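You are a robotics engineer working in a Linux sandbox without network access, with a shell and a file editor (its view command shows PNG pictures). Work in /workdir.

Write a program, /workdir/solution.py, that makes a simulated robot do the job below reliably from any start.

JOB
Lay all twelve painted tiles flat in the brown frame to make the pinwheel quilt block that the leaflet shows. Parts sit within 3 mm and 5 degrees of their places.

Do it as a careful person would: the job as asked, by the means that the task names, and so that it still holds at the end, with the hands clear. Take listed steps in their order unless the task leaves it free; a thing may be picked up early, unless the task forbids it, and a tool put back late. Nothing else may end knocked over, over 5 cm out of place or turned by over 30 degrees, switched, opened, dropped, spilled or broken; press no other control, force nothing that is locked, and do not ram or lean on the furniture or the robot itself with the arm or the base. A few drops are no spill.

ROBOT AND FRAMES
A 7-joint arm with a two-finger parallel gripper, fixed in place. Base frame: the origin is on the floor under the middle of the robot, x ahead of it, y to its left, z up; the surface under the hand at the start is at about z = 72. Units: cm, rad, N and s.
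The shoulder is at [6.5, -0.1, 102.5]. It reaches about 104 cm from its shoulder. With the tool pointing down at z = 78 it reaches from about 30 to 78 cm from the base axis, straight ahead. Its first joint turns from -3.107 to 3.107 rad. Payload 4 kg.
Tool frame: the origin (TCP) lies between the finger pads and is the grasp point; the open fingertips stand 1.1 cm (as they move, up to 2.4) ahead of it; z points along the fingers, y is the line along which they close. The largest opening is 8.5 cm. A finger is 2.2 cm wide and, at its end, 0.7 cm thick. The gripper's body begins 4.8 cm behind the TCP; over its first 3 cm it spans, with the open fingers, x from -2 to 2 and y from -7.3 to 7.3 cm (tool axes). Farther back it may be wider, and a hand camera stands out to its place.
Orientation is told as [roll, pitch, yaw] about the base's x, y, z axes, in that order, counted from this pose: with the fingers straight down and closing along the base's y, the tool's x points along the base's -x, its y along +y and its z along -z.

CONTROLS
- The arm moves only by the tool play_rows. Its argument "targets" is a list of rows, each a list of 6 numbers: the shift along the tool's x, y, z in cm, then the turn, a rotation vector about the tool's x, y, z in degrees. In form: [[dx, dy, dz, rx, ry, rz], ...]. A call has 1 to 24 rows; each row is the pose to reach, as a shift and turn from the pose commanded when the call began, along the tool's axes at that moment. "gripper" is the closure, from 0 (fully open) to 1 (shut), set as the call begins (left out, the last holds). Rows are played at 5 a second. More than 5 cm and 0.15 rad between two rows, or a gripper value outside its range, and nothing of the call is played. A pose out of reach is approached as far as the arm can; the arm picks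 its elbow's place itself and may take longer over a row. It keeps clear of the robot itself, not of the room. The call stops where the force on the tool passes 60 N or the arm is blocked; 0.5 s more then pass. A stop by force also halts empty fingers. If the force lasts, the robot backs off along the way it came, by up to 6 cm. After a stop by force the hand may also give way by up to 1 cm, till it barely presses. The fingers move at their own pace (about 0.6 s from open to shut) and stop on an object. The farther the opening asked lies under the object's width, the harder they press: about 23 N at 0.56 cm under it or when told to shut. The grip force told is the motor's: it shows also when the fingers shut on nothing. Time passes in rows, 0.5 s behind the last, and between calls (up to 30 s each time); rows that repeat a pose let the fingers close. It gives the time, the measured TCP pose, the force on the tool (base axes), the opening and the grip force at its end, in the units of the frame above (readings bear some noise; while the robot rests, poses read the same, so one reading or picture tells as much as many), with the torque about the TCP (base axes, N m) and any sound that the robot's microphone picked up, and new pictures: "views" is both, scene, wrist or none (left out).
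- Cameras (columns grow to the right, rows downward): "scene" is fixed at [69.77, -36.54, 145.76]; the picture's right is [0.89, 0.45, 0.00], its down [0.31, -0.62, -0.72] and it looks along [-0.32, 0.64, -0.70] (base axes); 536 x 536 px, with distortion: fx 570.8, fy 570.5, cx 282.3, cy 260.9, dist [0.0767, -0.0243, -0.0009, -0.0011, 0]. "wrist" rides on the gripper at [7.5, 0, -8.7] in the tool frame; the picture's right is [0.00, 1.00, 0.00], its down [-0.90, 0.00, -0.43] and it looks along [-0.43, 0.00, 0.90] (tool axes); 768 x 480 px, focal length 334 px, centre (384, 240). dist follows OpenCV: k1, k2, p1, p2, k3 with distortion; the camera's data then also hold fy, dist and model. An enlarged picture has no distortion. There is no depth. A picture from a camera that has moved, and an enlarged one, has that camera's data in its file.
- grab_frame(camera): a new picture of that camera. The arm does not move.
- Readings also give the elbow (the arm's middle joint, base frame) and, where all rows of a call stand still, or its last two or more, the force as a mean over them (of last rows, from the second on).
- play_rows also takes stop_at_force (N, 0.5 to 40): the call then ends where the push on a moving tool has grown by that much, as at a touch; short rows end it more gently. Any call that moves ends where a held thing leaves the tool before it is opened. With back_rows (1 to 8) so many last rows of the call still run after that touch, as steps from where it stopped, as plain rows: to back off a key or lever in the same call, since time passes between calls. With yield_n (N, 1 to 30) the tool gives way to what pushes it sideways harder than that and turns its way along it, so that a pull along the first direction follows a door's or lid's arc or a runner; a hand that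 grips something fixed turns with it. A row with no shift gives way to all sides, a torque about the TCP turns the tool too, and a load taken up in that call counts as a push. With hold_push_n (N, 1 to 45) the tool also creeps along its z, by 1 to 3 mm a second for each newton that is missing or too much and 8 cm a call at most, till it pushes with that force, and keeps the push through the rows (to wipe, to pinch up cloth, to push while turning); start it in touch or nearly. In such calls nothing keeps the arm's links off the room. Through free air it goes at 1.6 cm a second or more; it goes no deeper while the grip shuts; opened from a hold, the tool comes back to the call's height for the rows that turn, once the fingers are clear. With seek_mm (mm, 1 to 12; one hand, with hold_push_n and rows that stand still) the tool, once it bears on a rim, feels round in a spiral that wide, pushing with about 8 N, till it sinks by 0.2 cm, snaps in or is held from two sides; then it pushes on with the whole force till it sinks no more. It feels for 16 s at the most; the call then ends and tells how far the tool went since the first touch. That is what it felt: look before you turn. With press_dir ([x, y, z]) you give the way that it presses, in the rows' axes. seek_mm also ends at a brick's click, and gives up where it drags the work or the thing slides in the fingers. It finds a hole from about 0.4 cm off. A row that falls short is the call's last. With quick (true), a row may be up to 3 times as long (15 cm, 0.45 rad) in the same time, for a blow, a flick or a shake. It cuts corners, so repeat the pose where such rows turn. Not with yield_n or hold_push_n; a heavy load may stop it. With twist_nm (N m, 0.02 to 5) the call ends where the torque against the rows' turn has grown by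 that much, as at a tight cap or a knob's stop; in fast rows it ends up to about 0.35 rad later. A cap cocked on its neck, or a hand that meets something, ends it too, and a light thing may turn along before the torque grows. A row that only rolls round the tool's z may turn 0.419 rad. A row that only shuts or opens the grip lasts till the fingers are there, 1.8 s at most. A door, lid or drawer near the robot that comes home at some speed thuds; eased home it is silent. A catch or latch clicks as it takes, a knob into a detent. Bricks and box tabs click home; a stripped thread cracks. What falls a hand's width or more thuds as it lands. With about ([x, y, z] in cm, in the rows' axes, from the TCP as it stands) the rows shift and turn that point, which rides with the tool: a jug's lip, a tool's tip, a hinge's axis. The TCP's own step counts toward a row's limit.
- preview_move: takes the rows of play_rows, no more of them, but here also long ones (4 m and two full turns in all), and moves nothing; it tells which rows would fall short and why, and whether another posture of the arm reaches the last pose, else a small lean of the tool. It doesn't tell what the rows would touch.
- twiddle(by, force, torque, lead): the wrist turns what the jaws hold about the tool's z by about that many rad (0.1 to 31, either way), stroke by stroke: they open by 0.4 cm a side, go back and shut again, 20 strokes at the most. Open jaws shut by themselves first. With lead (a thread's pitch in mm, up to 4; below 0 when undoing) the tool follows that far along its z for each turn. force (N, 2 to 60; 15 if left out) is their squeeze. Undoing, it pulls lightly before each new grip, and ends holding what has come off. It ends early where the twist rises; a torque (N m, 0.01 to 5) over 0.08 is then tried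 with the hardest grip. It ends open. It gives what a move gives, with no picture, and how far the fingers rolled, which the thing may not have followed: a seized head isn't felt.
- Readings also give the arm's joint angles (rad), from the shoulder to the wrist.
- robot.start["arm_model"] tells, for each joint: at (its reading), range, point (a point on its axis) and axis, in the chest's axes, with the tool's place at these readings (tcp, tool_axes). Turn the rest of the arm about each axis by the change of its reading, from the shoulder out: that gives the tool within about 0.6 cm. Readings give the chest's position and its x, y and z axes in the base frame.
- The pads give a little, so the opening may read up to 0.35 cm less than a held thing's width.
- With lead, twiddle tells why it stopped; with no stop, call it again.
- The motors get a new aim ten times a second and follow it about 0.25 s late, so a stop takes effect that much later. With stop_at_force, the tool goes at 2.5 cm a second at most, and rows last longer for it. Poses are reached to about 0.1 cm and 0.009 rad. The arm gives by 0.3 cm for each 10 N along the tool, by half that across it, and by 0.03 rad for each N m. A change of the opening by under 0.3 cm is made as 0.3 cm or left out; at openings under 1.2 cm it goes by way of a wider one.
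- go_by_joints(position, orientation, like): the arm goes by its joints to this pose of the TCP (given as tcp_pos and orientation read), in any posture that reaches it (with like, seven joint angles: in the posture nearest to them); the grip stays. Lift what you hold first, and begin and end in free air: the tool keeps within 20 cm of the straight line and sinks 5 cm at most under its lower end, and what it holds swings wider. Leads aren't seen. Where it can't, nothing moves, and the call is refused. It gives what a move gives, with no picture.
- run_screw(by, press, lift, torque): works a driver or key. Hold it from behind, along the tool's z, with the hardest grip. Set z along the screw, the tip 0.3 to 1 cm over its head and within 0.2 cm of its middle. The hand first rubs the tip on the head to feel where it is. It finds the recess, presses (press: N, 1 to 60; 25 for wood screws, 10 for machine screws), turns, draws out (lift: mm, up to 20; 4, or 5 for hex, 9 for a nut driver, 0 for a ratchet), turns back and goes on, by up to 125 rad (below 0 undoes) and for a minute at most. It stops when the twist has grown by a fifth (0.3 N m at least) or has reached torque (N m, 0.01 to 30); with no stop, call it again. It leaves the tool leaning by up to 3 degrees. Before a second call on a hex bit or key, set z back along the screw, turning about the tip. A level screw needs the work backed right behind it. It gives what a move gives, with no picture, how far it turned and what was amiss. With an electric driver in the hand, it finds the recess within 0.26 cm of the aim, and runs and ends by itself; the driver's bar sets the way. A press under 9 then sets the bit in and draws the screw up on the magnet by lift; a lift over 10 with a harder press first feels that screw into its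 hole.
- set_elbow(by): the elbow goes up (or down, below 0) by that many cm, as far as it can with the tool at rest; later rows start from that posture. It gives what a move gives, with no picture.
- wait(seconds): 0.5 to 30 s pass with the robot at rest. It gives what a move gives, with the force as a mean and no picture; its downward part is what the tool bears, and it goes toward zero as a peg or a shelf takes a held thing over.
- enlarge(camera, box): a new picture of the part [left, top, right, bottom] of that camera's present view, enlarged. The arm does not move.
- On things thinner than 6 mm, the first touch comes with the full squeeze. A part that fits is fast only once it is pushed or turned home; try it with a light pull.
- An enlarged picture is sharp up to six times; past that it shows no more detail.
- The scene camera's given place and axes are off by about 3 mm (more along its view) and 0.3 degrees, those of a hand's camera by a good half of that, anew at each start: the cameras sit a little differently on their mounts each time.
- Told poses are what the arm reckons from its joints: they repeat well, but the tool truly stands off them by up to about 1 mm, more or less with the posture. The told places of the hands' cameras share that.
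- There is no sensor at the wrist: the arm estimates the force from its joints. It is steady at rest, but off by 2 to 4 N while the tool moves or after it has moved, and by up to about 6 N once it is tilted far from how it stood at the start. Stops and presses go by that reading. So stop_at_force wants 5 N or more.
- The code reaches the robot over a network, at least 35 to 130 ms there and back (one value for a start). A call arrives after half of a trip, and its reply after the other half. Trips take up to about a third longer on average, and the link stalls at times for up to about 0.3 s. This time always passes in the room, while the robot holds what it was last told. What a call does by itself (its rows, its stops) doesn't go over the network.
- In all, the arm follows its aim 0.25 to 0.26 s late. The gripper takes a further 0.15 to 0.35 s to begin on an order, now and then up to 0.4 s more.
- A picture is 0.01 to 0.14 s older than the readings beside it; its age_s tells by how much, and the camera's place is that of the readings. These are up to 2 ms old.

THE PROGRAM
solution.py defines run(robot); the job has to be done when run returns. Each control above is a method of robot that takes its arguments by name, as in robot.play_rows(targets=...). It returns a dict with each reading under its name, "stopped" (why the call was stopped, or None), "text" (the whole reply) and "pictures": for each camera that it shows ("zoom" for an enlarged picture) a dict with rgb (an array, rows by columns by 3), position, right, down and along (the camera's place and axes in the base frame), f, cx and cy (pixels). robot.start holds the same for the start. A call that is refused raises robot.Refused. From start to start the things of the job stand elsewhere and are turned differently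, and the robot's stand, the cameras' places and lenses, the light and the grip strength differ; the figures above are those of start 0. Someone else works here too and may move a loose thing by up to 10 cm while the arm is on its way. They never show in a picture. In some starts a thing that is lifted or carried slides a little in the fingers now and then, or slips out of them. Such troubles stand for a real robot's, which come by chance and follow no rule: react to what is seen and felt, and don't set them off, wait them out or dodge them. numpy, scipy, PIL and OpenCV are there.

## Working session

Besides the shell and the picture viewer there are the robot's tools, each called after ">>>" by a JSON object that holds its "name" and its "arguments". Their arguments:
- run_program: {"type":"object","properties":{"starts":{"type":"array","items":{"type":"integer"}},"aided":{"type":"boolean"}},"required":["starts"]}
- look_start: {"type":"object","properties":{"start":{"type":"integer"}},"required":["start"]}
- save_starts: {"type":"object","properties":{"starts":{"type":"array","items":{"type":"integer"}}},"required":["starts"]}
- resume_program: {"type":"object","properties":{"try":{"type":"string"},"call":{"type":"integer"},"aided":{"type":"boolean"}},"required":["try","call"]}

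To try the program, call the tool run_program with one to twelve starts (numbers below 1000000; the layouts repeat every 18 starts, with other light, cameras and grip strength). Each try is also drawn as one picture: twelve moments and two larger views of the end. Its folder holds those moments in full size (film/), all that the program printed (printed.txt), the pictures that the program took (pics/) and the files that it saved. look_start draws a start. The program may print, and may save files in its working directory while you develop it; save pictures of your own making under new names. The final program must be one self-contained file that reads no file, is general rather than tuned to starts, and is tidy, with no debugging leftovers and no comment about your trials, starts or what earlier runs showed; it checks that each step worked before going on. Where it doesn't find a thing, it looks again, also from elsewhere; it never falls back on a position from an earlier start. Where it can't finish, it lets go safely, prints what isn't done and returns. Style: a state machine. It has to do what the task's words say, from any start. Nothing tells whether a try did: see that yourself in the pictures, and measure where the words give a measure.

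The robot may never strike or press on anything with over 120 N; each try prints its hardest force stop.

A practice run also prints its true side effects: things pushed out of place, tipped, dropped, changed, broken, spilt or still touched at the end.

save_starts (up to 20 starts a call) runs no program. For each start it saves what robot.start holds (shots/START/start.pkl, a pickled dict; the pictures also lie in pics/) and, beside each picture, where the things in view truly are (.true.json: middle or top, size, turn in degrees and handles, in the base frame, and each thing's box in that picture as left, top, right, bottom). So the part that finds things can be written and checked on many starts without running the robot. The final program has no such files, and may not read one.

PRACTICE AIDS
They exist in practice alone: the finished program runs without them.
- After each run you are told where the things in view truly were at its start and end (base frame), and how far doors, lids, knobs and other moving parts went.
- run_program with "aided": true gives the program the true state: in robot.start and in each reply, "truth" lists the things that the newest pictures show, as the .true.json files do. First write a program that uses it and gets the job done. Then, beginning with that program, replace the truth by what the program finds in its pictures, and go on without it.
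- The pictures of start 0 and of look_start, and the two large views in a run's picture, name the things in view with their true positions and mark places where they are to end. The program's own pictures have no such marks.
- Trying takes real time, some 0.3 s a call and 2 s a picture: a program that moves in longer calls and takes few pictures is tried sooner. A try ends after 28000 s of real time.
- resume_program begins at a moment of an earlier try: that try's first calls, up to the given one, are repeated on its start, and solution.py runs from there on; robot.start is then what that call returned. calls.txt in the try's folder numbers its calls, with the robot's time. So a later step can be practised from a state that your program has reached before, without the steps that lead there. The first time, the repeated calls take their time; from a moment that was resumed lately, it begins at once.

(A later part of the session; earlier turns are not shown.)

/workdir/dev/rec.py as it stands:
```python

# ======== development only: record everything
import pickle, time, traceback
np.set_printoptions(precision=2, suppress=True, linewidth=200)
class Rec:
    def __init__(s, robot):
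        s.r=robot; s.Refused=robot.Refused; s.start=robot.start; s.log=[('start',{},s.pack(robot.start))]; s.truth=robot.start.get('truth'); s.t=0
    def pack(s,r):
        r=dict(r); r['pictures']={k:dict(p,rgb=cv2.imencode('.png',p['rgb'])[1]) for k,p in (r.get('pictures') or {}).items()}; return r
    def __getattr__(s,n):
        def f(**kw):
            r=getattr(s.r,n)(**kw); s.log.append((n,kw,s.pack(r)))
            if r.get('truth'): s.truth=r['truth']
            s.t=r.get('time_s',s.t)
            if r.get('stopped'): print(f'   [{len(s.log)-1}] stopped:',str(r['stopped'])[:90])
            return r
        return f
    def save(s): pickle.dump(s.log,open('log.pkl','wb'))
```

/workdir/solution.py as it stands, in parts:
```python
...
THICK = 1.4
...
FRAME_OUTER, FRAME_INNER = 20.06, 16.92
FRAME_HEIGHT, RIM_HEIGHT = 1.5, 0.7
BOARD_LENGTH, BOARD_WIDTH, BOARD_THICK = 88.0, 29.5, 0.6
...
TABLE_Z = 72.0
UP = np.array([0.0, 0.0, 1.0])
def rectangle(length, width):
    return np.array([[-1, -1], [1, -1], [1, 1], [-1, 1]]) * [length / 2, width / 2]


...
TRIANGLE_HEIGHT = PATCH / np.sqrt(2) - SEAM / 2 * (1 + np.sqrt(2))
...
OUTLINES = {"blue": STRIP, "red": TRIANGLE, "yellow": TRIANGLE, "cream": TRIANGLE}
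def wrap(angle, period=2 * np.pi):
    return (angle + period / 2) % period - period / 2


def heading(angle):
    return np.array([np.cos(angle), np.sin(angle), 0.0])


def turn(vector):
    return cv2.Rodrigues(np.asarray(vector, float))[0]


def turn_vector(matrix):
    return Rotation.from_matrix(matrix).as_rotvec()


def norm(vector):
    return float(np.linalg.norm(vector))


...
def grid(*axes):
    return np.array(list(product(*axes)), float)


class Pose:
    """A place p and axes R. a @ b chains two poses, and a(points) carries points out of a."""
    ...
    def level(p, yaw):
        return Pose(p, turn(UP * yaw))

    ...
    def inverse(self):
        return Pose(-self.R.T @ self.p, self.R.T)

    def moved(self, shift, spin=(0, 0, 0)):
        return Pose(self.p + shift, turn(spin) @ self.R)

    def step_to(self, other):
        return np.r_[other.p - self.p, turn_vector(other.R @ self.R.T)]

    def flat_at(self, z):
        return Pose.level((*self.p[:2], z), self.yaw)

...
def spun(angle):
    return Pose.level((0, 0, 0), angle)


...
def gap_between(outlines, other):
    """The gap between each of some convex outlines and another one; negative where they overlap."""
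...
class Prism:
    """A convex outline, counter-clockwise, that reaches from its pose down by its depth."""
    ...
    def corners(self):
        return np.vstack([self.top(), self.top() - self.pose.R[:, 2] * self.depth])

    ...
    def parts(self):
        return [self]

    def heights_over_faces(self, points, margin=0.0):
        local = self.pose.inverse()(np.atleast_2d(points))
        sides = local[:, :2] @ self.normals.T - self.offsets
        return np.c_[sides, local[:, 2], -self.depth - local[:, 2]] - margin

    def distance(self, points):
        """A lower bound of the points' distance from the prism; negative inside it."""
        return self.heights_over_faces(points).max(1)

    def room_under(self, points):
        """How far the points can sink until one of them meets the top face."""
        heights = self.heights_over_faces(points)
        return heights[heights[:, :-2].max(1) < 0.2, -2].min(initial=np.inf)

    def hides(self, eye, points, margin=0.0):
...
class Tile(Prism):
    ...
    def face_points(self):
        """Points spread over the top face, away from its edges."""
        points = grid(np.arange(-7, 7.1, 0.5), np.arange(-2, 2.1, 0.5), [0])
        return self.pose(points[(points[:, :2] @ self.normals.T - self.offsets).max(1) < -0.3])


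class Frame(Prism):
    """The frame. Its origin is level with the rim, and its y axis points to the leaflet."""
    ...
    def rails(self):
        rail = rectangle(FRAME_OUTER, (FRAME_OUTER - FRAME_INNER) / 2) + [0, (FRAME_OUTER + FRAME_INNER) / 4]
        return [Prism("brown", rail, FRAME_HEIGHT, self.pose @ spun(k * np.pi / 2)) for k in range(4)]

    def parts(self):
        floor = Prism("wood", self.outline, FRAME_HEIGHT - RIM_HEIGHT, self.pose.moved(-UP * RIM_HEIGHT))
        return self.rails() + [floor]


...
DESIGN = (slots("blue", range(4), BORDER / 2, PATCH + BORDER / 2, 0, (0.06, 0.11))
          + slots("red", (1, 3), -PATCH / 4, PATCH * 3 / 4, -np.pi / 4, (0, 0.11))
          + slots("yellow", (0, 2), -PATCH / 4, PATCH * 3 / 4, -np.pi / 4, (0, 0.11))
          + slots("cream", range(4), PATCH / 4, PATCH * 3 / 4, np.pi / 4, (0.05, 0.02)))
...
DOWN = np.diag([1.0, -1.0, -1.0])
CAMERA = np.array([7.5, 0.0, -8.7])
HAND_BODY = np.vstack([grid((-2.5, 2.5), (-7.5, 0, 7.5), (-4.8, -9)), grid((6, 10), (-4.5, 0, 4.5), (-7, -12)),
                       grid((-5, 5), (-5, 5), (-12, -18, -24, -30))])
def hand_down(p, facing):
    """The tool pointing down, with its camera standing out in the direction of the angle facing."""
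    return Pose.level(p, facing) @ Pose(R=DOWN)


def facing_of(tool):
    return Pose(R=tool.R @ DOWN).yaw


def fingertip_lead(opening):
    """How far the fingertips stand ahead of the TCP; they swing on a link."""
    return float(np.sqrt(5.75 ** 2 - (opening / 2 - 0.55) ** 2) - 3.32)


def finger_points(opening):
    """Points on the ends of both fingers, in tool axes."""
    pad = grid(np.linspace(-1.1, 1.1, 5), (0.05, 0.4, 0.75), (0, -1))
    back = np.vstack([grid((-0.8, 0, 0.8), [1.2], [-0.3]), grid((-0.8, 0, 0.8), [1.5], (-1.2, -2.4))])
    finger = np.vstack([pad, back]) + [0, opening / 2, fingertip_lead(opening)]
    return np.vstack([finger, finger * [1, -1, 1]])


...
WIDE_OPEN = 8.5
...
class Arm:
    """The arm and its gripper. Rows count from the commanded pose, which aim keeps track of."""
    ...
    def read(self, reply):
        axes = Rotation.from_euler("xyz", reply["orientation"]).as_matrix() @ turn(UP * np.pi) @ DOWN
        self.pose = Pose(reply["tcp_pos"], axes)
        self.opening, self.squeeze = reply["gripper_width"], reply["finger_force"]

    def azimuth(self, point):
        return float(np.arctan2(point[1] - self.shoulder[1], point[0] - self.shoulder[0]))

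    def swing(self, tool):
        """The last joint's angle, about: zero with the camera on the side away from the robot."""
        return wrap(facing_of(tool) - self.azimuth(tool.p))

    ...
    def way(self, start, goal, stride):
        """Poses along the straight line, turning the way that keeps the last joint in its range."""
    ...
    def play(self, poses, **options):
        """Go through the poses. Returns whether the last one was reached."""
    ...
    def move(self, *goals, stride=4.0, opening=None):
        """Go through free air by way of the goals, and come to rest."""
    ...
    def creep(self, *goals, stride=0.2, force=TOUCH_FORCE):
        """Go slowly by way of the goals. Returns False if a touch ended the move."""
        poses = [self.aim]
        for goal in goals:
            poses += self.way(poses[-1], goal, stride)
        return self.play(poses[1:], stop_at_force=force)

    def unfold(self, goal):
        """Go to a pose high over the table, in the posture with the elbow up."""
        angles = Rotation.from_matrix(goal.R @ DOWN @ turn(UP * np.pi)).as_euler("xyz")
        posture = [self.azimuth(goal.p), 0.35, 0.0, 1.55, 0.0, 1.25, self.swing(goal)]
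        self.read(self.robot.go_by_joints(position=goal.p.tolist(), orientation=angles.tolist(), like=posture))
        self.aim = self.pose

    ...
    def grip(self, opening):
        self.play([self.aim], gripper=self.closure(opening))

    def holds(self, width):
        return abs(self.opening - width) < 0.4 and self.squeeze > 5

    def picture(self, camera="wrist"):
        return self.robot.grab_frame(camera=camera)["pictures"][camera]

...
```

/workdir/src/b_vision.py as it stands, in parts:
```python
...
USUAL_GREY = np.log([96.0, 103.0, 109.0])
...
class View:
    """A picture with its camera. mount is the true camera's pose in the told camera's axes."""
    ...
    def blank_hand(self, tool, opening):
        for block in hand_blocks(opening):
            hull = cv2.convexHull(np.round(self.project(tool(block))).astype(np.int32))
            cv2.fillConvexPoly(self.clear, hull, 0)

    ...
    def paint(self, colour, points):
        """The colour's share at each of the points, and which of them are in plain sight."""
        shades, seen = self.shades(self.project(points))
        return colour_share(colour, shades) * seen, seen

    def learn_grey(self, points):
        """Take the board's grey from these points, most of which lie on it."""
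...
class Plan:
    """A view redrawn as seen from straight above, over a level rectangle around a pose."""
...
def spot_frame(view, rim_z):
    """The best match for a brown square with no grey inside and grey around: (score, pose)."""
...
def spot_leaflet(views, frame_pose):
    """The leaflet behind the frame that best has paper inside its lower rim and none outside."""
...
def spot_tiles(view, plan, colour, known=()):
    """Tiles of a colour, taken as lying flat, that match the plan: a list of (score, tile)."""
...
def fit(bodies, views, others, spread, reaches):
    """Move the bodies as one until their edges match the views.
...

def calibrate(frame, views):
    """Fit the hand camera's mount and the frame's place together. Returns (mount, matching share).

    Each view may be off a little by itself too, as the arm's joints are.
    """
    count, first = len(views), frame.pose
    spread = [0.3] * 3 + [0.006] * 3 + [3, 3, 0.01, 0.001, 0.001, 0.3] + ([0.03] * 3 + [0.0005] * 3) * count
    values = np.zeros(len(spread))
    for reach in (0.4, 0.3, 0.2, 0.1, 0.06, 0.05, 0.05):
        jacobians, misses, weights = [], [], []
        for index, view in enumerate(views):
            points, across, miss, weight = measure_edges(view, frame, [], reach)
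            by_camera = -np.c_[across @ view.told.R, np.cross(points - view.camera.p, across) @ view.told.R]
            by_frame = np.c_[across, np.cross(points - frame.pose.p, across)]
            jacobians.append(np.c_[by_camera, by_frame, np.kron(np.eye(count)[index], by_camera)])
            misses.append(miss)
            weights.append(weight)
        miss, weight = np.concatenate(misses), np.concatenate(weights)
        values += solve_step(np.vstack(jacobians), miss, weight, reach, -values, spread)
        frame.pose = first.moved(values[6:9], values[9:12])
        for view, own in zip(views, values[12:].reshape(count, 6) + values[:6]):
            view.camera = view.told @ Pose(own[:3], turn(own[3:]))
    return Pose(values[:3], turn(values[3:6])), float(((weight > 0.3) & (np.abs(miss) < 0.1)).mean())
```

View /workdir/dev/v.png

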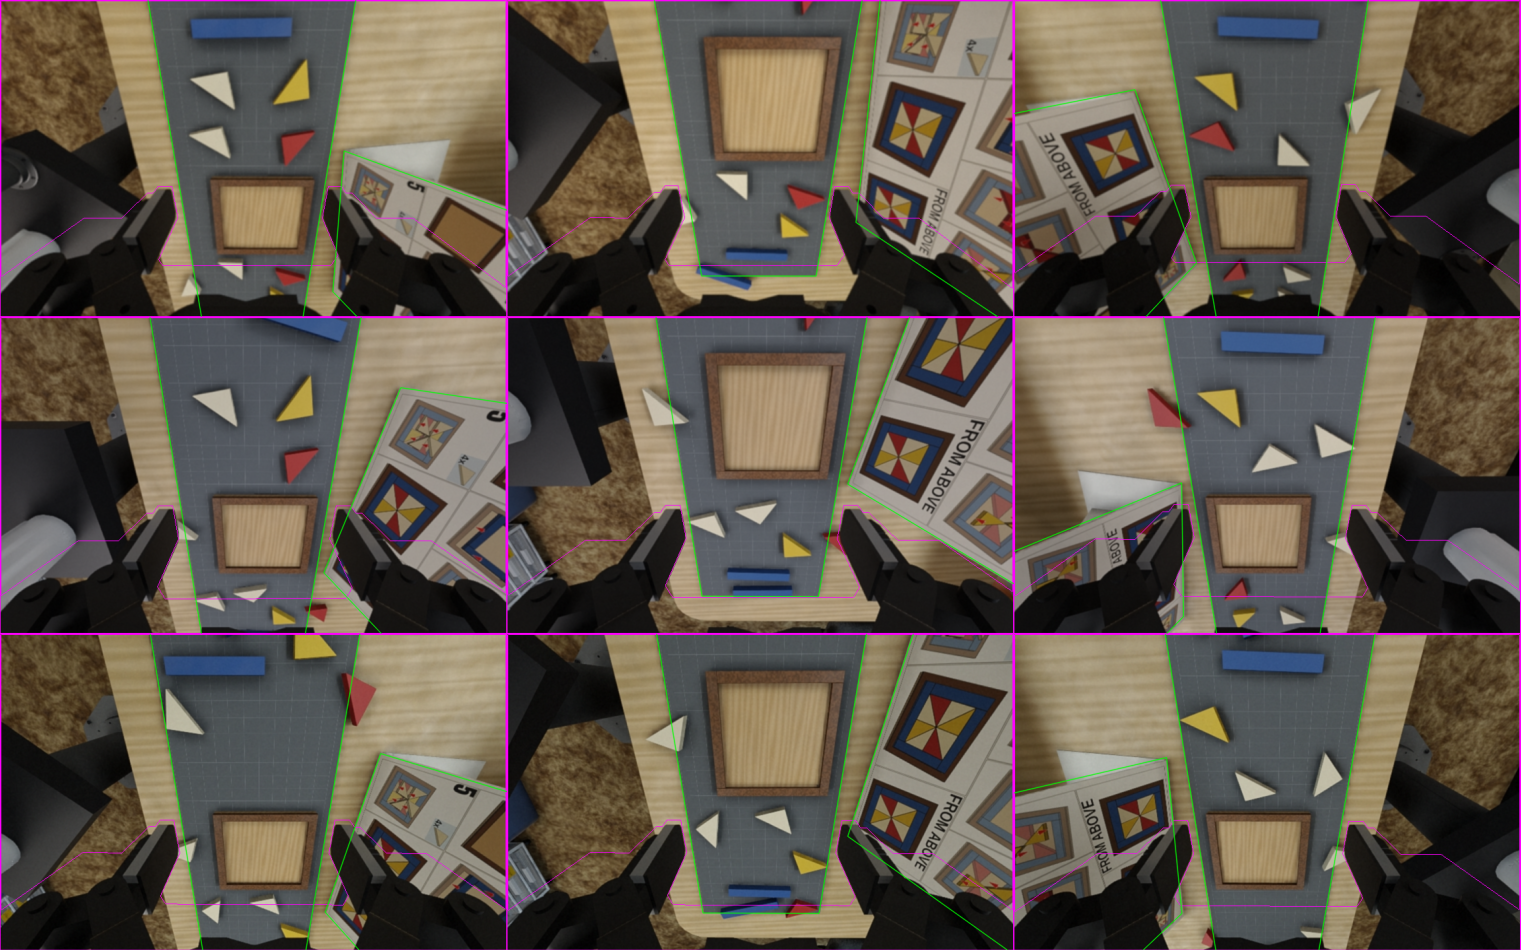

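```bash
cd /workdir && python3 - <<'E'
s=open('/workdir/src/b_vision.py').read()
s=s.replace('''def calibrate(frame''','''def fit_from(tile, starts, views, others, spread, good=0.9):
    """Fit a tile from one starting pose after another, until it matches well. Returns the best share."""
    best = (-1.0, tile.pose)
    for start in starts:
        tile.pose = start
        share, count = fit([tile], views, others, spread, (0.45, 0.3, 0.2, 0.12, 0.08, 0.05))
        share *= min(count / 10, 1.0)
        if share > best[0] + 0.03:
            best = (share, tile.pose)
        if share >= good:
            break
    tile.pose = best[1]
    return best[0]


def fit_loose(tile, views, others):
    """Fit a tile that may lie at a slant."""
    slants = [(0, 0), (0.22, 0), (-0.22, 0), (0, 0.2), (0, -0.2)]
    starts = [tile.pose] + [tile.pose.flat_at(tile.pose.p[2]) @ Pose(R=turn((*slant, 0))) for slant in slants]
    return fit_from(tile, starts, views, others, [1, 1, 0.6, 0.2, 0.2, 0.3])


def calibrate(frame''')
open('/workdir/src/b_vision.py','w').write(s)
E
cat > src/d_table.py <<'E'

# ---------------------------------------------------------------- the table as last seen

class Table:
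    """The frame, the board, the leaflet, the loose tiles, and the tiles laid, by their slot's number."""

    def __init__(self, frame_pose):
        self.frame, self.rim_z = Frame(frame_pose), frame_pose.p[2]
        outline = rectangle(BOARD_LENGTH, BOARD_WIDTH)
        self.board = Prism("grey", outline, BOARD_THICK, frame_pose.moved(-UP * FRAME_HEIGHT))
        self.leaflet = None
        self.loose, self.laid = [], {}

    def block(self):
        return [self.frame, *self.laid.values()]

    def things(self):
        return self.block() + self.loose

    def solids(self, near, but=None):
        """The convex parts that fingers or a tile could meet around a point."""
        top = Prism("wood", rectangle(400, 400), 5.0, self.board.pose.moved(-UP * BOARD_THICK))
        close = [thing for thing in self.things() if thing is not but and thing.distance(near)[0] < 12]
        return [top, self.board] + [part for thing in close for part in thing.parts()]

    def highest(self):
        return max(self.rim_z + THICK - RIM_HEIGHT, *(thing.corners()[:, 2].max() for thing in self.things()))

    def bare_board(self):
        points = self.board.pose(grid(np.arange(-41, 42.0), np.arange(-12, 13.0), [0]))
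        return points[self.frame.distance(points) > 1.5]

    def in_frame(self, tile):
        return gap_between(tile.top()[:, :2], self.frame.top()[:, :2]) < -(FRAME_OUTER - FRAME_INNER) / 2 + 0.3

    def put_frame(self, pose):
        """Give the frame a new pose; the tiles in it go along."""
        change = pose @ self.frame.pose.inverse()
        for body in self.block():
            body.pose = change @ body.pose

    def refit_block(self, view, held=()):
        """Fit the frame and the tiles in it as one. Returns the share of their edges that match."""
        self.put_frame(self.frame.pose.flat_at(self.rim_z))
        return fit(self.block(), [view], self.things() + list(held), [0.3, 0.3, 0.08, 0.002, 0.002, 0.02],
                   (0.3, 0.15, 0.1, 0.06, 0.05))[0]

    def is_gone(self, view, tile, held=()):
        """Whether the tile's place is in sight and does not show its colour."""
        points = tile.face_points()
        share, seen = view.paint(tile.colour, points)
        for other in [*self.loose, *held]:
            if other is not tile:
                seen &= ~other.hides(view.camera.p, points + UP * 0.3)
        return seen.mean() > 0.4 and share[seen].mean() < 0.4

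    def take_stock(self, view, centre, radius, held=()):
        """Bring the loose tiles around a point up to date with a view."""
        self.loose = [tile for tile in self.loose
                      if norm(tile.pose.p - centre) > radius or not self.is_gone(view, tile, held)]
        plan = Plan(view, Pose((*centre[:2], self.board.pose.p[2] + THICK)), radius, radius, 0.25)
        known = [self.leaflet, *self.laid.values(), *held]
        for colour in OUTLINES:
            for score, tile in spot_tiles(view, plan, colour, known):
                if score + fit_loose(tile, [view], self.block() + list(held)) < 1.3:
                    continue
                points = tile.face_points()
                twins = [old for old in self.loose if old.colour == colour and np.median(old.distance(points)) < 0.6]
                if not twins or view.paint(colour, tile.top())[1].all():
                    self.loose = [old for old in self.loose if old not in twins] + [tile]

    def nearest(self, colour, point, within):
        tiles = [tile for tile in self.loose if tile.colour == colour and norm(tile.pose.p - point) < within]
        return min(tiles, key=lambda tile: norm(tile.pose.p - point), default=None)

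    def misplacement(self, number):
        """How far a laid tile is from its place: (shift, turn, height of its highest corner)."""
        tile = self.laid[number]
        off = (self.frame.pose @ DESIGN[number].place).inverse() @ tile.pose
        line = grid([0], (-tile.width / 2, 0), [0])
        return (float(np.linalg.norm((off(line) - line)[:, :2], axis=1).max()), abs(off.yaw),
                float(off(np.c_[tile.outline, np.zeros(len(tile.outline))])[:, 2].max()))

    def roomiest(self, number, enough, rails=False):
        """The pose nearest a slot's aim that leaves enough room to the tiles around it, or the most room.

        With rails, the room to the frame's rim counts, and the tiles may be brushed.
        """
        aim, outline = self.frame.pose @ DESIGN[number].aim, OUTLINES[DESIGN[number].colour]
        around = [(tile, 0.2 * rails) for other, tile in self.laid.items() if other != number]
        around += [(rail, 0.0) for rail in self.frame.rails() if rails]
        around = [(aim.inverse()(body.top())[:, :2], give) for body, give in around]
        around = [(other, give) for other, give in around if gap_between(outline, other) < 1.0]
        best = np.zeros(3)
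        for stride in (0.1, 0.03, 0.01):
            steps = best + grid(range(-4, 5), range(-4, 5), range(-2, 3)) * [stride, stride, stride / 6]
            across = np.c_[-outline[:, 1], outline[:, 0]]
            outlines = outline + steps[:, None, :2] + steps[:, None, 2:] * across
            room = np.full(len(steps), float(enough))
            for other, give in around:
                room = np.minimum(room, gap_between(outlines, other) + give)
            best = steps[(room - 0.1 * np.linalg.norm(steps * [1, 1, 8], axis=1)).argmax()]
        return aim @ Pose.level((*best[:2], 0), best[2])
E
cat > src/e_job.py <<'E'

# ---------------------------------------------------------------- the job

GRIP_DEPTH = 0.55
BACK_OFF = 4.5
HOVER_GAP = 0.25
MAX_STEPS = 900
MAX_TRIES = 12

# tool is the pose to close at, and held is the tile's pose in tool axes once it is lifted.
Grasp = namedtuple("Grasp", "cost tool opening held")


def grip_on(width, flip, pitch, roll, offset, depth):
    """The tool's pose in a tile's axes, with the fingertips' middle at a depth under the top face."""
    axes = turn((roll, 0, 0)) @ turn((0, pitch, 0)) @ turn(UP * flip) @ DOWN
    return Pose((offset, 0, -depth), axes) @ Pose(-UP * fingertip_lead(width))


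class Job:
    """The state machine. Each state is a method that returns the next state, or None at the end."""

    def __init__(self, robot):
        self.robot, self.arm = robot, Arm(robot)
        self.grey, self.mount = USUAL_GREY, Pose()
        self.table = None
        self.number = self.tile = self.grasp = self.held = self.spot = None
        self.tries = Counter()

    def run(self):
        state = self.find_frame
        for _ in range(MAX_STEPS):
            try:
                state = state()
            except Stopped:
                state = self.recover
            if state is None:
                return
        self.give_up()

    def spent(self, key, limit):
        self.tries[key] += 1
        return self.tries[key] > limit

    # ------------------------------------------------------------ looking and moving

    @property
    def up(self):
        return self.table.frame.pose.yaw + np.pi / 2

    def look(self):
        view = View(self.arm.picture(), self.grey, self.mount)
        view.blank_hand(self.arm.pose, self.arm.opening)
        if self.table:
            view.learn_grey(self.table.bare_board())
        if self.held:
            self.tile.pose = self.arm.pose @ self.held
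        return view

    def leaflet_room(self, tool):
        if not (self.table and self.table.leaflet):
            return np.inf
        points = [HAND_BODY, finger_points(6.0)]
        if self.held:
            points.append(Tile(self.tile.colour, self.held).corners())
        return self.table.leaflet.distance(tool(np.vstack(points))).min()

    def viewpoint(self, point, facing, height, aside=0.0):
        """A tool pose that shows a point from a height, leant about the point as far as it has to be."""
        place = Pose.level(point, facing)((0.22 * height - CAMERA[0], aside, height + CAMERA[2]))
        across = heading(self.arm.azimuth(point) - np.pi / 2)
        options = []
        for lean, spin in product(np.arange(-0.3, 0.7, 0.05), (0, -0.4, 0.4, -0.8, 0.8)):
            tool = Pose(point, turn(across * lean) @ turn(UP * spin)) @ hand_down(place - point, facing)
            trouble = max(self.arm.strain(tool) - 0.6, 0) + max(2.0 - self.leaflet_room(tool), 0)
            options.append((10 * trouble + abs(lean) + abs(spin) / 2, tool))
        return min(options, key=lambda option: option[0])[1]

    def travel(self, goal, opening=None):
        """Go from one raised pose to another, keeping in front of the leaflet."""
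        start, back = self.arm.aim, heading(self.up)
        needed = min(1.5, self.leaflet_room(start), self.leaflet_room(goal)) - 0.1
        for limit in (np.inf, 10, 6, 2, -2):
            vias = [end.moved(-back * max((end.p - self.table.board.pose.p) @ back - limit, 0)) for end in (start, goal)]
            if all(self.leaflet_room(pose) >= needed for pose in self.arm.way(*vias, 2.0)):
                break
        self.arm.move(*(vias if limit < np.inf else ()), goal, opening=opening)

    def raised(self, tool):
        """The pose, lifted until the fingers and what they hold pass over everything on the table."""
        points = [finger_points(self.arm.opening)]
        if self.held:
            points.append(Tile(self.tile.colour, self.held).corners())
        return tool.moved(UP * max(self.table.highest() + 2.0 - tool(np.vstack(points))[:, 2].min(), 0))

    def rise(self):
        self.arm.move(self.raised(self.arm.aim), stride=1.0)

    def finger_room(self, tool, opening):
        """How far the tool can sink before its fingertips meet something."""
        points = tool(finger_points(opening))
        return min(solid.room_under(points) for solid in self.table.solids(tool.p, self.tile))

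    # ------------------------------------------------------------ planning

    def tool_for(self, place, held):
        """The tool's pose that puts a held tile at a place; a strip may go either way round."""
        ways = (0, np.pi) if self.tile.colour == "blue" else (0,)
        return min((place @ spun(way) @ held.inverse() for way in ways), key=lambda tool: abs(self.arm.swing(tool)))

    def fit_to_lay(self, held):
        """Whether a tile that is held like this can go straight into its slot."""
        if self.number is None:
            return False
        depths = -held.inverse()(finger_points(self.tile.width))[:, 2]
        tool = self.tool_for(self.table.frame.pose @ DESIGN[self.number].place, held)
        return (0.25 < depths.max() < 0.9 and Pose(R=tool.R @ DOWN).tilt < 0.2
                and self.arm.strain(tool) < 1 and self.leaflet_room(tool) > 1)

    def plan_grasp(self, tile):
        """The grasp that is most nearly square to the tile and that the arm and the fingers have room for."""
        self.tile, width = tile, tile.width
        solids = self.table.solids(tile.pose.p, tile)
        offsets = (0, -2, 2, -4, 4) if tile.colour == "blue" else (0,)
        shapes = grid(np.arange(-6, 7) * 0.08, np.arange(-4, 5) * 0.06, offsets, (1.6, 0.8))
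        oddities = np.abs(shapes - [0, 0, 0, 1.6]) @ [4, 10, 0.1, 0.5]
        best = Grasp(np.inf, None, None, None)
        for oddity, (pitch, roll, offset, spare) in zip(np.sort(oddities), shapes[oddities.argsort()]):
            if oddity >= best.cost:
                break
            depth = GRIP_DEPTH + 0.3 * width * abs(roll) + 0.5 * abs(pitch)
            for flip in (0, np.pi):
                tool = tile.pose @ grip_on(width, flip, pitch, roll, offset, depth)
                strain = max(self.arm.strain(tool), self.arm.strain(tool @ Pose(-UP * BACK_OFF)))
                cost = oddity + 0.6 * strain + 30 * max(strain - 1, 0)
                if cost >= best.cost:
                    continue
                fingers = tool(np.vstack([finger_points(width + spare), finger_points(width + 0.2)]))
                room = min(solid.distance(fingers).min() for solid in solids)
                cost += 3 * max(0.35 - room, 0) + 30 * max(-room, 0) + 3 * max(1.2 - self.leaflet_room(tool), 0)
                held = grip_on(width, flip, pitch, 0, offset, depth).inverse()
                if cost < best.cost and not self.fit_to_lay(held):
                    cost += 0.7
                if cost < best.cost:
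                    best = Grasp(cost, tool, width + spare, held)
        return best

    def free_spot(self):
        """The tile's pose at a free and handy spot on the board."""
        table, outline = self.table, self.tile.outline
        others = [thing.top()[:, :2] for thing in (table.frame, *table.loose)]
        fingers = rectangle(2.6, self.tile.width + 4)
        options = []
        for x, y, yaw in product(range(-36, 37, 2), np.arange(-12, 12.1, 1.5), np.arange(8) * np.pi / 4):
            spot = table.board.pose @ Pose.level((x, y, THICK), yaw)
            body, hand = (spot(np.c_[shape, np.zeros(len(shape))]) for shape in (outline, fingers))
            inside = -table.board.heights_over_faces(body)[:, :-2].max()
            if inside > 0.2:
                options.append((spot, body[:, :2], hand[:, :2]))
        spots, bodies, hands = zip(*options)
        room = np.min([gap_between(np.array(shapes), other) for shapes in (bodies, hands) for other in others], axis=0)
        best = (np.inf, None)
        for index in np.argsort(-room)[:600]:
            tool = spots[index] @ self.held.inverse()
            square = spots[index] @ grip_on(self.tile.width, 0, 0, 0, 0, GRIP_DEPTH)
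            cost = (3 * max(1.2 - room[index], 0) + 3 * self.arm.strain(tool) + max(4 - self.leaflet_room(tool), 0)
                    + 0.5 * abs(abs(self.arm.swing(square)) - np.pi / 2) + 0.01 * norm(tool.p - self.arm.aim.p)
                    + 0.1 * max(abs(norm(square.p[:2] - self.arm.shoulder[:2]) - 48) - 14, 0))
            if cost < best[0]:
                best = (cost, spots[index])
        return best[1]

    def measure_hold(self, view):
        """Fit the frame and the held tile to one view, so that the camera's errors cancel between them."""
        slides = [(0, 0), (0, 0.15), (0, -0.15), (0.8, 0), (-0.8, 0), (0, 0.35), (0, -0.35)]
        starts = [self.tile.pose @ Pose((shift, 0, 0), turn((0, pitch, 0))) for shift, pitch in slides]
        hold = fit_from(self.tile, starts, [view], self.table.block(), [0.5, 0.1, 0.3, 0.01, 0.15, 0.015], 0.8)
        if hold > 0.55:
            self.held = self.arm.pose.inverse() @ self.tile.pose
        return hold > 0.55, self.table.refit_block(view, [self.tile]) > 0.55

    # ------------------------------------------------------------ states: getting to know the table

    def find_frame(self):
        rim_z = TABLE_Z + BOARD_THICK + FRAME_HEIGHT
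        views = [View(self.arm.picture("scene"))]
        score, guess = spot_frame(views[0], rim_z)
        points = [guess.p] if score > 0.3 else []
        points += [(*(self.arm.shoulder + 48 * heading(angle))[:2], rim_z) for angle in (0, 0.5, 1, -0.5, -1, 1.5, -1.5)]
        for point in np.array(points):
            self.arm.unfold(self.viewpoint(point, self.arm.azimuth(point) - 1.4, 40))
            self.arm.move(self.arm.aim, opening=WIDE_OPEN)
            views.append(self.look())
            score, guess = spot_frame(views[-1], rim_z)
            frame = Frame(guess)
            if score > 0.4 and fit([frame], views[-1:], [], [1, 1, 1, 0.002, 0.002, 0.1], (0.6, 0.4, 0.2, 0.1))[0] > 0.5:
                break
        else:
            return self.give_up
        wings = grid(np.r_[-38:-18, 18:38], np.arange(-8, 9), [-FRAME_HEIGHT])
        poses = [frame.pose.flat_at(frame.pose.p[2]) @ spun(k * np.pi / 2) for k in range(4)]
        poses = [pose for pose in poses if pose.R[:, 1] @ (pose.p - self.arm.shoulder) > 0]
        self.table = Table(max(poses, key=lambda pose: sum(view.paint("grey", pose(wings))[0].sum() for view in views)))
        return self.touch_floor

    def touch_floor(self):
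        """Feel the height of the frame's floor, which the camera alone cannot tell apart from its mount."""
        table, arm = self.table, self.arm
        expected = table.rim_z - RIM_HEIGHT + fingertip_lead(0)
        above = hand_down((*table.frame.pose.p[:2], expected + 3), facing_of(arm.aim))
        arm.move(above, opening=0)
        arm.move(above.moved(-UP * 2))
        touched = not arm.creep(above.moved(-UP * 4), stride=0.12)
        error = arm.pose.p[2] - expected
        arm.move(above, stride=1.0)
        if not touched or abs(error) > 0.9:
            return self.give_up if self.spent("start", 3) else self.find_frame
        self.table = Table(table.frame.pose.moved(UP * error))
        return self.calibrate_camera

    def calibrate_camera(self):
        views, self.mount = [], Pose()
        for facing, height in ((-1.7, 24), (-0.9, 16), (0, 24), (0.9, 16), (1.7, 24)):
            self.arm.move(self.viewpoint(self.table.frame.pose.p, self.up + facing, height), opening=WIDE_OPEN)
            views.append(self.look())
        self.grey = np.mean([view.grey for view in views], axis=0)
        mount, share = calibrate(self.table.frame, views)
        if share < 0.85:
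            return self.give_up if self.spent("start", 3) else self.find_frame
        self.mount = mount
        return self.survey

    def survey(self):
        """Look along the whole board; later rounds look from other places and farther out."""
        table, views, rounds = self.table, [], self.tries["survey"]
        if self.spent("survey", 8):
            return self.give_up
        places = (-42, -24, 0, 24, 42) if rounds % 2 == 0 else (-52, -33, -13, 13, 33, 52)
        centres = [table.board.pose((x, 0, THICK)) for x in places]
        for x, centre in zip(places, centres):
            facing = self.up + (np.pi / 2 - 0.3 * (rounds // 2)) * (1 if x <= 0 else -1)
            self.travel(self.viewpoint(centre, facing, 36), opening=WIDE_OPEN)
            views.append(self.look())
        if rounds == 0:
            fit([table.board], views, [], [3, 3, 0.01, 0.001, 0.001, 0.05], (2, 1.5, 1, 0.5, 0.3, 0.2))
            table.leaflet = spot_leaflet(views, table.frame.pose)[1]
        for view, centre in zip(views, centres):
            table.take_stock(view, centre, 30)
        return self.choose

    # ------------------------------------------------------------ states: one tile

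    def choose(self):
        """Clear strays out of the frame first; else fill the next slot in the leaflet's order."""
        table = self.table
        self.number = next((number for number in range(len(DESIGN)) if number not in table.laid), None)
        if self.number is None:
            return self.finish
        if self.spent(self.number, MAX_TRIES):
            return self.give_up
        colour = DESIGN[self.number].colour
        tiles = [tile for tile in table.loose if table.in_frame(tile)][:1]
        if tiles and tiles[0].colour != colour:
            self.number = None
        tiles = tiles or [tile for tile in table.loose if tile.colour == colour]
        if not tiles:
            return self.survey
        self.grasp, self.tile = min(((self.plan_grasp(tile), tile) for tile in tiles), key=lambda pair: pair[0].cost)
        return self.inspect

    def inspect(self):
        """Measure the tile from one side and from just over the grasp, and end there."""
        table, arm, last = self.table, self.arm, self.tile
        facing = facing_of(self.grasp.tool)
        aside = -7 * np.sign(heading(facing + np.pi / 2) @ (last.pose.p - table.board.pose.p) or 1)
        self.travel(self.viewpoint(last.pose.p, facing, 19, aside), opening=WIDE_OPEN)
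        views = [self.look()]
        table.take_stock(views[0], last.pose.p, 16)
        tile = table.nearest(last.colour, last.pose.p, 3.0)
        if tile is None:
            return self.choose
        self.grasp = self.plan_grasp(tile)
        for _ in range(3):
            self.travel(self.grasp.tool @ Pose(-UP * BACK_OFF), opening=tile.width + 2.4)
            views.append(self.look())
            if fit_loose(tile, views, table.things()) < 0.6 or table.is_gone(views[-1], tile):
                break
            before, self.grasp = self.grasp, self.plan_grasp(tile)
            change = before.tool.step_to(self.grasp.tool)
            if norm(change[:3]) < 1.5 and norm(change[3:]) < 0.25:
                return self.pick
        if self.tries[self.number] % 3 == 0:
            table.loose.remove(tile)
        return self.choose

    def pick(self):
        arm, tile, grasp = self.arm, self.tile, self.grasp
        arm.move(grasp.tool @ Pose(-UP * 1.8), stride=1.5, opening=grasp.opening)
        if arm.creep(grasp.tool, stride=0.3) or norm(arm.pose.p - grasp.tool.p) < 0.25:
            arm.grip(tile.width - 0.7)
            if arm.holds(tile.width):
                self.table.loose.remove(tile)
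                self.held = grasp.held
                self.rise()
                return self.carry
            arm.grip(grasp.opening)
        arm.move(grasp.tool @ Pose(-UP * BACK_OFF), stride=1.5)
        return self.choose

    def carry(self):
        if not self.arm.holds(self.tile.width):
            return self.recover
        if not self.fit_to_lay(self.held):
            return self.set_aside
        over = self.table.frame.pose @ DESIGN[self.number].place
        self.travel(self.raised(self.tool_for(over, self.held)))
        self.tries["align"] = self.tries["insert"] = 0
        return self.align

    def align(self):
        """Bring the tile just over its gap, by what one picture shows of both."""
        table, arm = self.table, self.arm
        tile_seen, frame_seen = self.measure_hold(self.look())
        if not arm.holds(self.tile.width):
            return self.recover
        if not frame_seen:
            return self.refind_frame
        if not tile_seen or not self.fit_to_lay(self.held):
            return self.set_aside
        hover = self.tool_for(table.roomiest(self.number, 0.3).moved(UP * (THICK + HOVER_GAP)), self.held)
        error = arm.pose.step_to(hover)
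        if norm(error[:3]) < 0.25 and norm(error[3:]) < 0.03:
            return self.insert
        if self.spent("align", 8):
            return self.set_aside
        arm.move(hover.moved(UP * max(-error[2] - 1, 0.3)), hover, stride=1.0)
        return self.align

    def insert(self):
        """Lower the tile past its neighbours, then past the rim, as far as the fingers can follow."""
        table, arm = self.table, self.arm
        entry, low = (self.tool_for(table.roomiest(self.number, 0.3, rails), self.held) for rails in (False, True))
        final = self.tool_for(table.roomiest(self.number, 0.04), self.held)
        room = min(self.finger_room(tool.moved(UP * THICK), self.tile.width + 0.6) for tool in (entry, low, final))
        height = max(THICK - room + 0.12, 0.1)
        halfway = max(height, THICK - 0.4)
        hover = entry.moved(UP * (THICK + HOVER_GAP))
        arm.move(hover)
        arm.creep(entry.moved(UP * halfway), low.moved(UP * halfway), low.moved(UP * height), stride=0.15)
        held = self.held
        seen = all(self.measure_hold(self.look()))
        if not arm.holds(self.tile.width):
            return self.recover
        lowest = table.frame.pose.p[2] - RIM_HEIGHT + height
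        if seen and self.tile.corners()[len(self.tile.outline):, 2].max() < lowest + 0.28:
            return self.release
        self.rise()
        return self.set_aside if self.spent("insert", 4) else self.align

    def release(self):
        table, arm = self.table, self.arm
        aim = table.roomiest(self.number, 0.04)
        error = arm.pose.step_to(self.tool_for(aim, self.held))
        arm.creep(arm.pose.moved((*error[:2], 0), UP * error[5]).moved(UP * (arm.aim.p[2] - arm.pose.p[2])), stride=0.1)
        arm.grip(self.tile.width + 0.6)
        self.tile.pose, self.held = aim, None
        table.laid[self.number] = self.tile
        self.rise()
        return self.verify

    def set_aside(self):
        """Put the tile down on a free spot of the board, to take it again squarely."""
        table, arm, tile = self.table, self.arm, self.tile
        self.rise()
        for _ in range(3):
            spot = self.free_spot()
            tool = spot @ self.held.inverse()
            self.travel(self.raised(tool).moved(UP * 2))
            table.take_stock(self.look(), spot.p, 14, [tile])
            shape = Tile(tile.colour, spot).top()[:, :2]
            if all(gap_between(shape, other.top()[:, :2]) > 0.4 for other in table.loose):
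                break
        arm.move(tool.moved(UP * 1.6), stride=2.0)
        arm.creep(tool.moved(UP * max(0.1, 1.6 + 0.15 - self.finger_room(arm.aim, tile.width))), stride=0.3)
        if not arm.holds(tile.width):
            return self.recover
        arm.grip(tile.width + 1.2)
        tile.pose, self.held = spot, None
        table.loose.append(tile)
        self.rise()
        return self.choose

    # ------------------------------------------------------------ states: checking and mending

    def overview(self, facings):
        """Look at the frame and refit it and each tile in it. Returns False if it is not where it was."""
        table, views = self.table, []
        for facing in facings:
            self.travel(self.viewpoint(table.frame.pose.p, facing, 21), opening=WIDE_OPEN)
            views.append(self.look())
            frame = Frame(table.frame.pose)
            if fit([frame], views[-1:], table.loose, [0.3, 0.3, 0.1, 0.002, 0.002, 0.02], (0.3, 0.15, 0.1, 0.06, 0.05))[0] < 0.6:
                return False
            views[-1].camera = table.frame.pose @ frame.pose.inverse() @ views[-1].camera
        top = table.frame.pose.p[2] + THICK - RIM_HEIGHT
        for number, tile in list(table.laid.items()):
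            last = tile.pose
            flat = fit_from(tile, [last.flat_at(top)], views, table.things(), [0.3, 0.3, 0.01, 0.002, 0.002, 0.05])
            raised = Tile(tile.colour, last.moved(UP * 0.5))
            if flat < 0.85 and fit_loose(raised, views, [t for t in table.things() if t is not tile]) > flat + 0.1:
                tile.pose = raised.pose
            if table.is_gone(views[-1], tile):
                del table.laid[number]
        table.take_stock(views[-1], table.frame.pose.p, 15)
        return True

    def verify(self):
        facing = self.up + np.clip(wrap(facing_of(self.arm.aim) - self.up), -1.6, 1.6)
        if not self.overview([facing]):
            return self.refind_frame
        return self.choose

    def refind_frame(self):
        table = self.table
        if self.spent("refind", 6):
            return self.give_up
        self.rise()
        self.travel(self.viewpoint(table.frame.pose.p, self.up + (-1) ** self.tries["refind"] * 1.4, 40))
        view = self.look()
        score, guess = spot_frame(view, table.rim_z)
        if score < 0.3:
            return self.refind_frame
        yaw = table.frame.pose.yaw
        table.put_frame(Pose.level(guess.p, yaw + wrap(guess.yaw - yaw, np.pi / 2)))
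        fit(table.block(), [view], table.things(), [1, 1, 0.05, 0.002, 0.002, 0.1], (0.6, 0.4, 0.2, 0.1))
        return self.carry if self.held else self.verify

    def recover(self):
        """After a stopped move or a lost tile: get clear, and look where the tile has come to lie."""
        arm = self.arm
        if not self.table or self.spent("recover", 40):
            return self.give_up
        arm.play([arm.aim] * 2)
        if self.held and arm.holds(self.tile.width):
            self.rise()
            return self.carry
        self.held = None
        point = arm.pose.flat_at(self.table.rim_z).p
        self.rise()
        self.travel(self.viewpoint(point, facing_of(arm.aim), 30), opening=WIDE_OPEN)
        self.table.take_stock(self.look(), point, 24)
        return self.verify if self.table.frame.distance(point)[0] < 14 else self.choose

    def finish(self):
        self.overview([self.up - 1.5, self.up + 1.5])
        self.travel(self.viewpoint(self.table.frame.pose.p, self.up + 1.5, 36))
        print("All twelve tiles lie in their places.")

    def give_up(self):
        print("Not done")


def run(robot):
    Job(robot).run()
E
cat > dev/dbg.py <<'E'
def _tt(t):
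    y=np.radians(t['yaw']); c=np.array(t['centre'])+[0,0,.7]
    if 'strip' in t['name']: u=Tile('blue',Pose.level(c,y))
    elif 'tri' in t['name']: u=Tile(t['name'].split()[0],Pose.level(c+heading(y+np.radians(225))*TRIANGLE_HEIGHT/2,y+np.radians(135)))
    else: return None
    u.tilt=t['tilt']; return u
def _f(v,n=2): return '('+' '.join(f'{x:.{n}f}' for x in np.atleast_1d(v))+')'
def _err(job,tile):
    T=job.robot.truth
    if not T: return ''
    us=[u for u in map(_tt,T) if u and u.colour==tile.colour]
    if not us: return 'no truth'
    u=min(us,key=lambda u:norm(u.pose.p-tile.pose.p))
    return f"err{_f(tile.pose.p-u.pose.p)} dyaw {np.degrees(wrap(tile.pose.yaw-u.pose.yaw,np.pi)):.1f} tilt {np.degrees(tile.pose.tilt):.0f}/{u.tilt}"
def _off(job,n,pose):
    o=(job.table.frame.pose@DESIGN[n].place).inverse()@pose
    return f"{_f(o.p)} {np.degrees(wrap(o.yaw,np.pi)):.1f}d t{np.degrees(o.tilt):.1f}"
def _gaps(job,n,tile):
    a=tile.top()[:,:2]; g=[float(gap_between(a,t.top()[:,:2])) for k,t in job.table.laid.items() if k!=n]+[float(gap_between(a,r.top()[:,:2])) for r in job.table.frame.rails() if tile.colour=='blue']
    return _f([x for x in g if x<.6])
_Q=[]
_ff=fit_from
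def fit_from(*a,**k):
    q=_ff(*a,**k); _Q.append(q); return q
_rb=Table.refit_block
def _rb2(s,*a,**k):
    q=_rb(s,*a,**k); _Q.append(q); return q
Table.refit_block=_rb2
def _trace(name):
    f=getattr(Job,name)
    def g(j):
        i=len(j.robot.log); _Q.clear(); t0=time.process_time()
        try: nx=f(j)
        except Stopped: print(f'[{i}] {name} STOPPED',j.arm.pose.p,j.arm.opening,j.arm.squeeze); raise
        n=getattr(nx,'__name__',None); x=''
        if name=='calibrate_camera': x=f'{j.mount.p} {j.table.frame.pose.p} {np.degrees(j.table.frame.pose.yaw):.2f}'
        if name in('survey','recover'): x=' '.join(t.colour[0] for t in j.table.loose) if j.table else ''
        if name=='choose' and n=='inspect': x=f'slot {j.number} {j.tile.colour} {_f(j.tile.pose.p,1)} cost {j.grasp.cost:.2f}'
        if name=='inspect' and n=='pick':
            r=turn_vector((j.tile.pose.inverse()@j.grasp.tool).R@DOWN@turn(-UP*Pose(R=(j.tile.pose.inverse()@j.grasp.tool).R@DOWN).yaw))
            x=f'q{_Q[-1]:.2f} {_err(j,j.tile)} cost {j.grasp.cost:.2f} rp{_f(np.degrees(r[:2]),0)} swing {j.arm.swing(j.grasp.tool):.1f}'
        if name=='pick': x=f'w {j.arm.opening} f {j.arm.squeeze}'
        if name in('align','insert') and j.held and j.number is not None:
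            d=j.grasp.held.inverse()@j.held
            x=f'q{_f(_Q[-2:])} hold{_f(d.p)}{_f(np.degrees(turn_vector(d.R)),1)} at {_off(j,j.number,j.tile.pose)} gaps{_gaps(j,j.number,j.tile)}'
            if name=='insert': x+=f" q3 {[l for l in j.robot.log if 'joint angles' in l[2]][-1][2]['joint angles'][2]:.1f} sw {j.arm.swing(j.arm.aim):.1f}"
        if name=='verify' and j.number in j.table.laid: x=f'q{_f(_Q)} {_off(j,j.number,j.table.laid[j.number].pose)} gaps{_gaps(j,j.number,j.table.laid[j.number])} {_err(j,j.table.laid[j.number])}'
        if name=='finish':
            x='\n'+'\n'.join(f'  {k} {_off(j,k,t.pose)} {_f(j.table.misplacement(k))}' for k,t in j.table.laid.items())
        if name not in('carry','release') or n not in('align','verify'): print(f'[{i}] {name}>{n} {x}')
        return nx
    g.__name__=name; setattr(Job,name,g)
for _n in 'find_frame touch_floor calibrate_camera survey choose inspect pick carry align insert release set_aside verify refind_frame recover finish give_up nudge'.split():
    if hasattr(Job,_n): _trace(_n)
def run(robot):
    r=Rec(robot) if not hasattr(robot,'log') else robot
    import io,contextlib
    buf=io.StringIO()
    try:
        with contextlib.redirect_stdout(buf): Job(r).run()
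    except Exception: traceback.print_exc()
    open('trace.txt','w').write(buf.getvalue()); r.save(); print(buf.getvalue().splitlines()[-1][:100])
E
cat > dev/mk.sh <<'E'
#!/bin/sh
cd /workdir
if [ "$1" = final ]; then cat src/[a-z]_*.py > solution.py; else cat src/[a-z]_*.py dev/rec.py dev/dbg.py $1 > solution.py; fi
python3 -c "import solution" && wc -l solution.py; rm -rf __pycache__
E
chmod +x dev/mk.sh; dev/mk.sh
```

```text
1351 solution.py
```

>>> {"name": "run_program", "arguments": {"starts": [0], "aided": true}}

```text
start 0: the program crashed; ended at 0 s after 1 calls; force stops 0; side effects: none; picture: runs/008_start0/film.png
truly, at the start (base frame, cm): border strip middle [8.7, 63.4, 73.3], turned 46.0 degrees; red triangle tile middle [29.3, 57.2, 73.3], turned -35.0 degrees; cream triangle tile middle [38.6, 11.3, 72.9], turned 158.0 degrees; border strip middle [59.2, 14.4, 73.3], turned 43.0 degrees; yellow triangle tile middle [58.6, 26.8, 73.3], turned 50.0 degrees; cream triangle tile middle [11.9, 53.4, 73.3], turned -125.0 degrees; border strip middle [59.1, 2.8, 73.3], turned -162.0 degrees; red triangle tile middle [53.7, 34.1, 73.3], turned 69.0 degrees; cream triangle tile middle [17.5, 46.1, 73.3], turned -122.0 degrees; border strip middle [1.2, 65.4, 73.3], turned 38.0 degrees; yellow triangle tile middle [19.1, 63.4, 73.3], turned 145.0 degrees; cream triangle tile middle [42.2, 24.6, 73.3], turned -136.0 degrees; block frame middle [36.1, 41.0, 73.3], turned -45.0 degrees; quilt project board middle [34.6, 39.6, 72.3], turned -45.0 degrees
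truly, at the end (base frame, cm): border strip middle [8.7, 63.4, 73.3], turned 46.0 degrees; red triangle tile middle [29.3, 57.2, 73.3], turned -35.0 degrees; cream triangle tile middle [38.6, 11.3, 72.9], turned 158.0 degrees; border strip middle [59.2, 14.4, 73.3], turned 43.0 degrees; yellow triangle tile middle [58.6, 26.8, 73.3], turned 50.0 degrees; cream triangle tile middle [11.9, 53.4, 73.3], turned -125.0 degrees; border strip middle [59.1, 2.8, 73.3], turned -162.0 degrees; red triangle tile middle [53.7, 34.1, 73.3], turned 69.0 degrees; cream triangle tile middle [17.5, 46.1, 73.3], turned -122.0 degrees; border strip middle [1.2, 65.4, 73.3], turned 38.0 degrees; yellow triangle tile middle [19.1, 63.4, 73.3], turned 145.0 degrees; cream triangle tile middle [42.2, 24.6, 73.3], turned -136.0 degrees; block frame middle [36.1, 41.0, 73.3], turned -45.0 degrees; quilt project board middle [34.6, 39.6, 72.3], turned -45.0 degrees
Traceback (most recent call last):
  File "solution.py", line 1349, in run
    with contextlib.redirect_stdout(buf): Job(r).run()
                                          ~~~~~~~~~~^^
  File "solution.py", line 841, in run
    state = state()
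  File "solution.py", line 1321, in g
    i=len(j.robot.log); _Q.clear(); t0=time.process_time()
TypeError: object of type 'function' has no len()
Traceback (most recent call last):
  File "solution.py", line 1351, in run
    open('trace.txt','w').write(buf.getvalue()); r.save(); print(buf.getvalue().splitlines()[-1][:100])
                                                 ~~~~~~^^
Refused: no such method
```

```bash
cd /workdir; cat $(ls -d runs/* | tail -1)/trace.txt | cut -c1-200
```

```text
(no output)
```

```bash
cd /workdir; sed -i "s/r=Rec(robot) if not hasattr(robot,'log') else robot/r=Rec(robot)/" dev/dbg.py; dev/mk.sh; wc -l src/*
```

```text
1351 solution.py
  257 src/a_geometry.py
  345 src/b_vision.py
  102 src/c_arm.py
  103 src/d_table.py
  464 src/e_job.py
 1271 total
```

>>> {"name": "run_program", "arguments": {"starts": [0], "aided": true}}

```text
start 0: the program ran to its end; ended at 114 s after 68 calls; force stops 0; side effects: quilt strip is still touched; picture: runs/009_start0/film.png
truly, at the start (base frame, cm): border strip middle [8.7, 63.4, 73.3], turned 46.0 degrees; red triangle tile middle [29.3, 57.2, 73.3], turned -35.0 degrees; cream triangle tile middle [38.6, 11.3, 72.9], turned 158.0 degrees; border strip middle [59.2, 14.4, 73.3], turned 43.0 degrees; yellow triangle tile middle [58.6, 26.8, 73.3], turned 50.0 degrees; cream triangle tile middle [11.9, 53.4, 73.3], turned -125.0 degrees; border strip middle [59.1, 2.8, 73.3], turned -162.0 degrees; red triangle tile middle [53.7, 34.1, 73.3], turned 69.0 degrees; cream triangle tile middle [17.5, 46.1, 73.3], turned -122.0 degrees; border strip middle [1.2, 65.4, 73.3], turned 38.0 degrees; yellow triangle tile middle [19.1, 63.4, 73.3], turned 145.0 degrees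; cream triangle tile middle [42.2, 24.6, 73.3], turned -136.0 degrees; block frame middle [36.1, 41.0, 73.3], turned -45.0 degrees; quilt project board middle [34.6, 39.6, 72.3], turned -45.0 degrees
truly, at the end (base frame, cm): border strip middle [37.1, 40.2, 103.0], turned -35.0 degrees; red triangle tile middle [29.3, 57.2, 73.3], turned -35.0 degrees; cream triangle tile middle [38.5, 11.3, 72.9], turned 158.0 degrees; border strip middle [59.2, 14.4, 73.3], turned 43.0 degrees; yellow triangle tile middle [58.6, 26.8, 73.3], turned 50.0 degrees; cream triangle tile middle [11.9, 53.4, 73.3], turned -125.0 degrees; border strip middle [59.1, 2.8, 73.3], turned -162.0 degrees; red triangle tile middle [53.7, 34.1, 73.3], turned 69.0 degrees; cream triangle tile middle [17.5, 46.1, 73.3], turned -122.0 degrees; border strip middle [42.1, 45.3, 74.1], turned 135.0 degrees; yellow triangle tile middle [19.1, 63.4, 73.3], turned 145.0 degrees; cream triangle tile middle [42.2, 24.6, 73.3], turned -136.0 degrees; block frame middle [36.1, 41.0, 73.3], turned -45.0 degrees; quilt project board middle [34.6, 39.6, 72.3], turned -45.0 degrees; quilt block leaflet middle [58.3, 57.3, 85.3], turned -39.0 degrees
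Traceback (most recent call last):
  File "solution.py", line 1349, in run
    with contextlib.redirect_stdout(buf): Job(r).run()
                                          ~~~~~~~~~~^^
  File "solution.py", line 841, in run
    state = state()
  File "solution.py", line 1322, in g
    try: nx=f(j)
            ~^^^
  File "solution.py", line 1236, in refind_frame
    view = self.look()
  File "solution.py", line 862, in look
    view.learn_grey(self.table.bare_board())
    ~~~~~~~~~~~~~~~^^^^^^^^^^^^^^^^^^^^^^^^^
  File "solution.py", line 332, in learn_grey
    shades, seen = self.shades(self.project(points))
                   ~~~~~~~~~~~^^^^^^^^^^^^^^^^^^^^^^
  File "solution.py", line 323, in shades
    return np.log(np.maximum(sample(self.smooth, uv), 4)) - self.grey, sample(self.clear, uv) > 0.99
                             ~~~~~~^^^^^^^^^^^^^^^^^
  File "solution.py", line 287, in sample
    flat = np.asarray(uv, np.float32).reshape(-1, uv.shape[-2], 2)
ValueError: cannot reshape array of size 0 into shape (0,2)
[65] align>refind_frame q(1.00 0.00) hold(0.02 0.07 0.06)(0.0 0.3 -0.2) at (0.00 0.05 0.47) -4.8d t8
```

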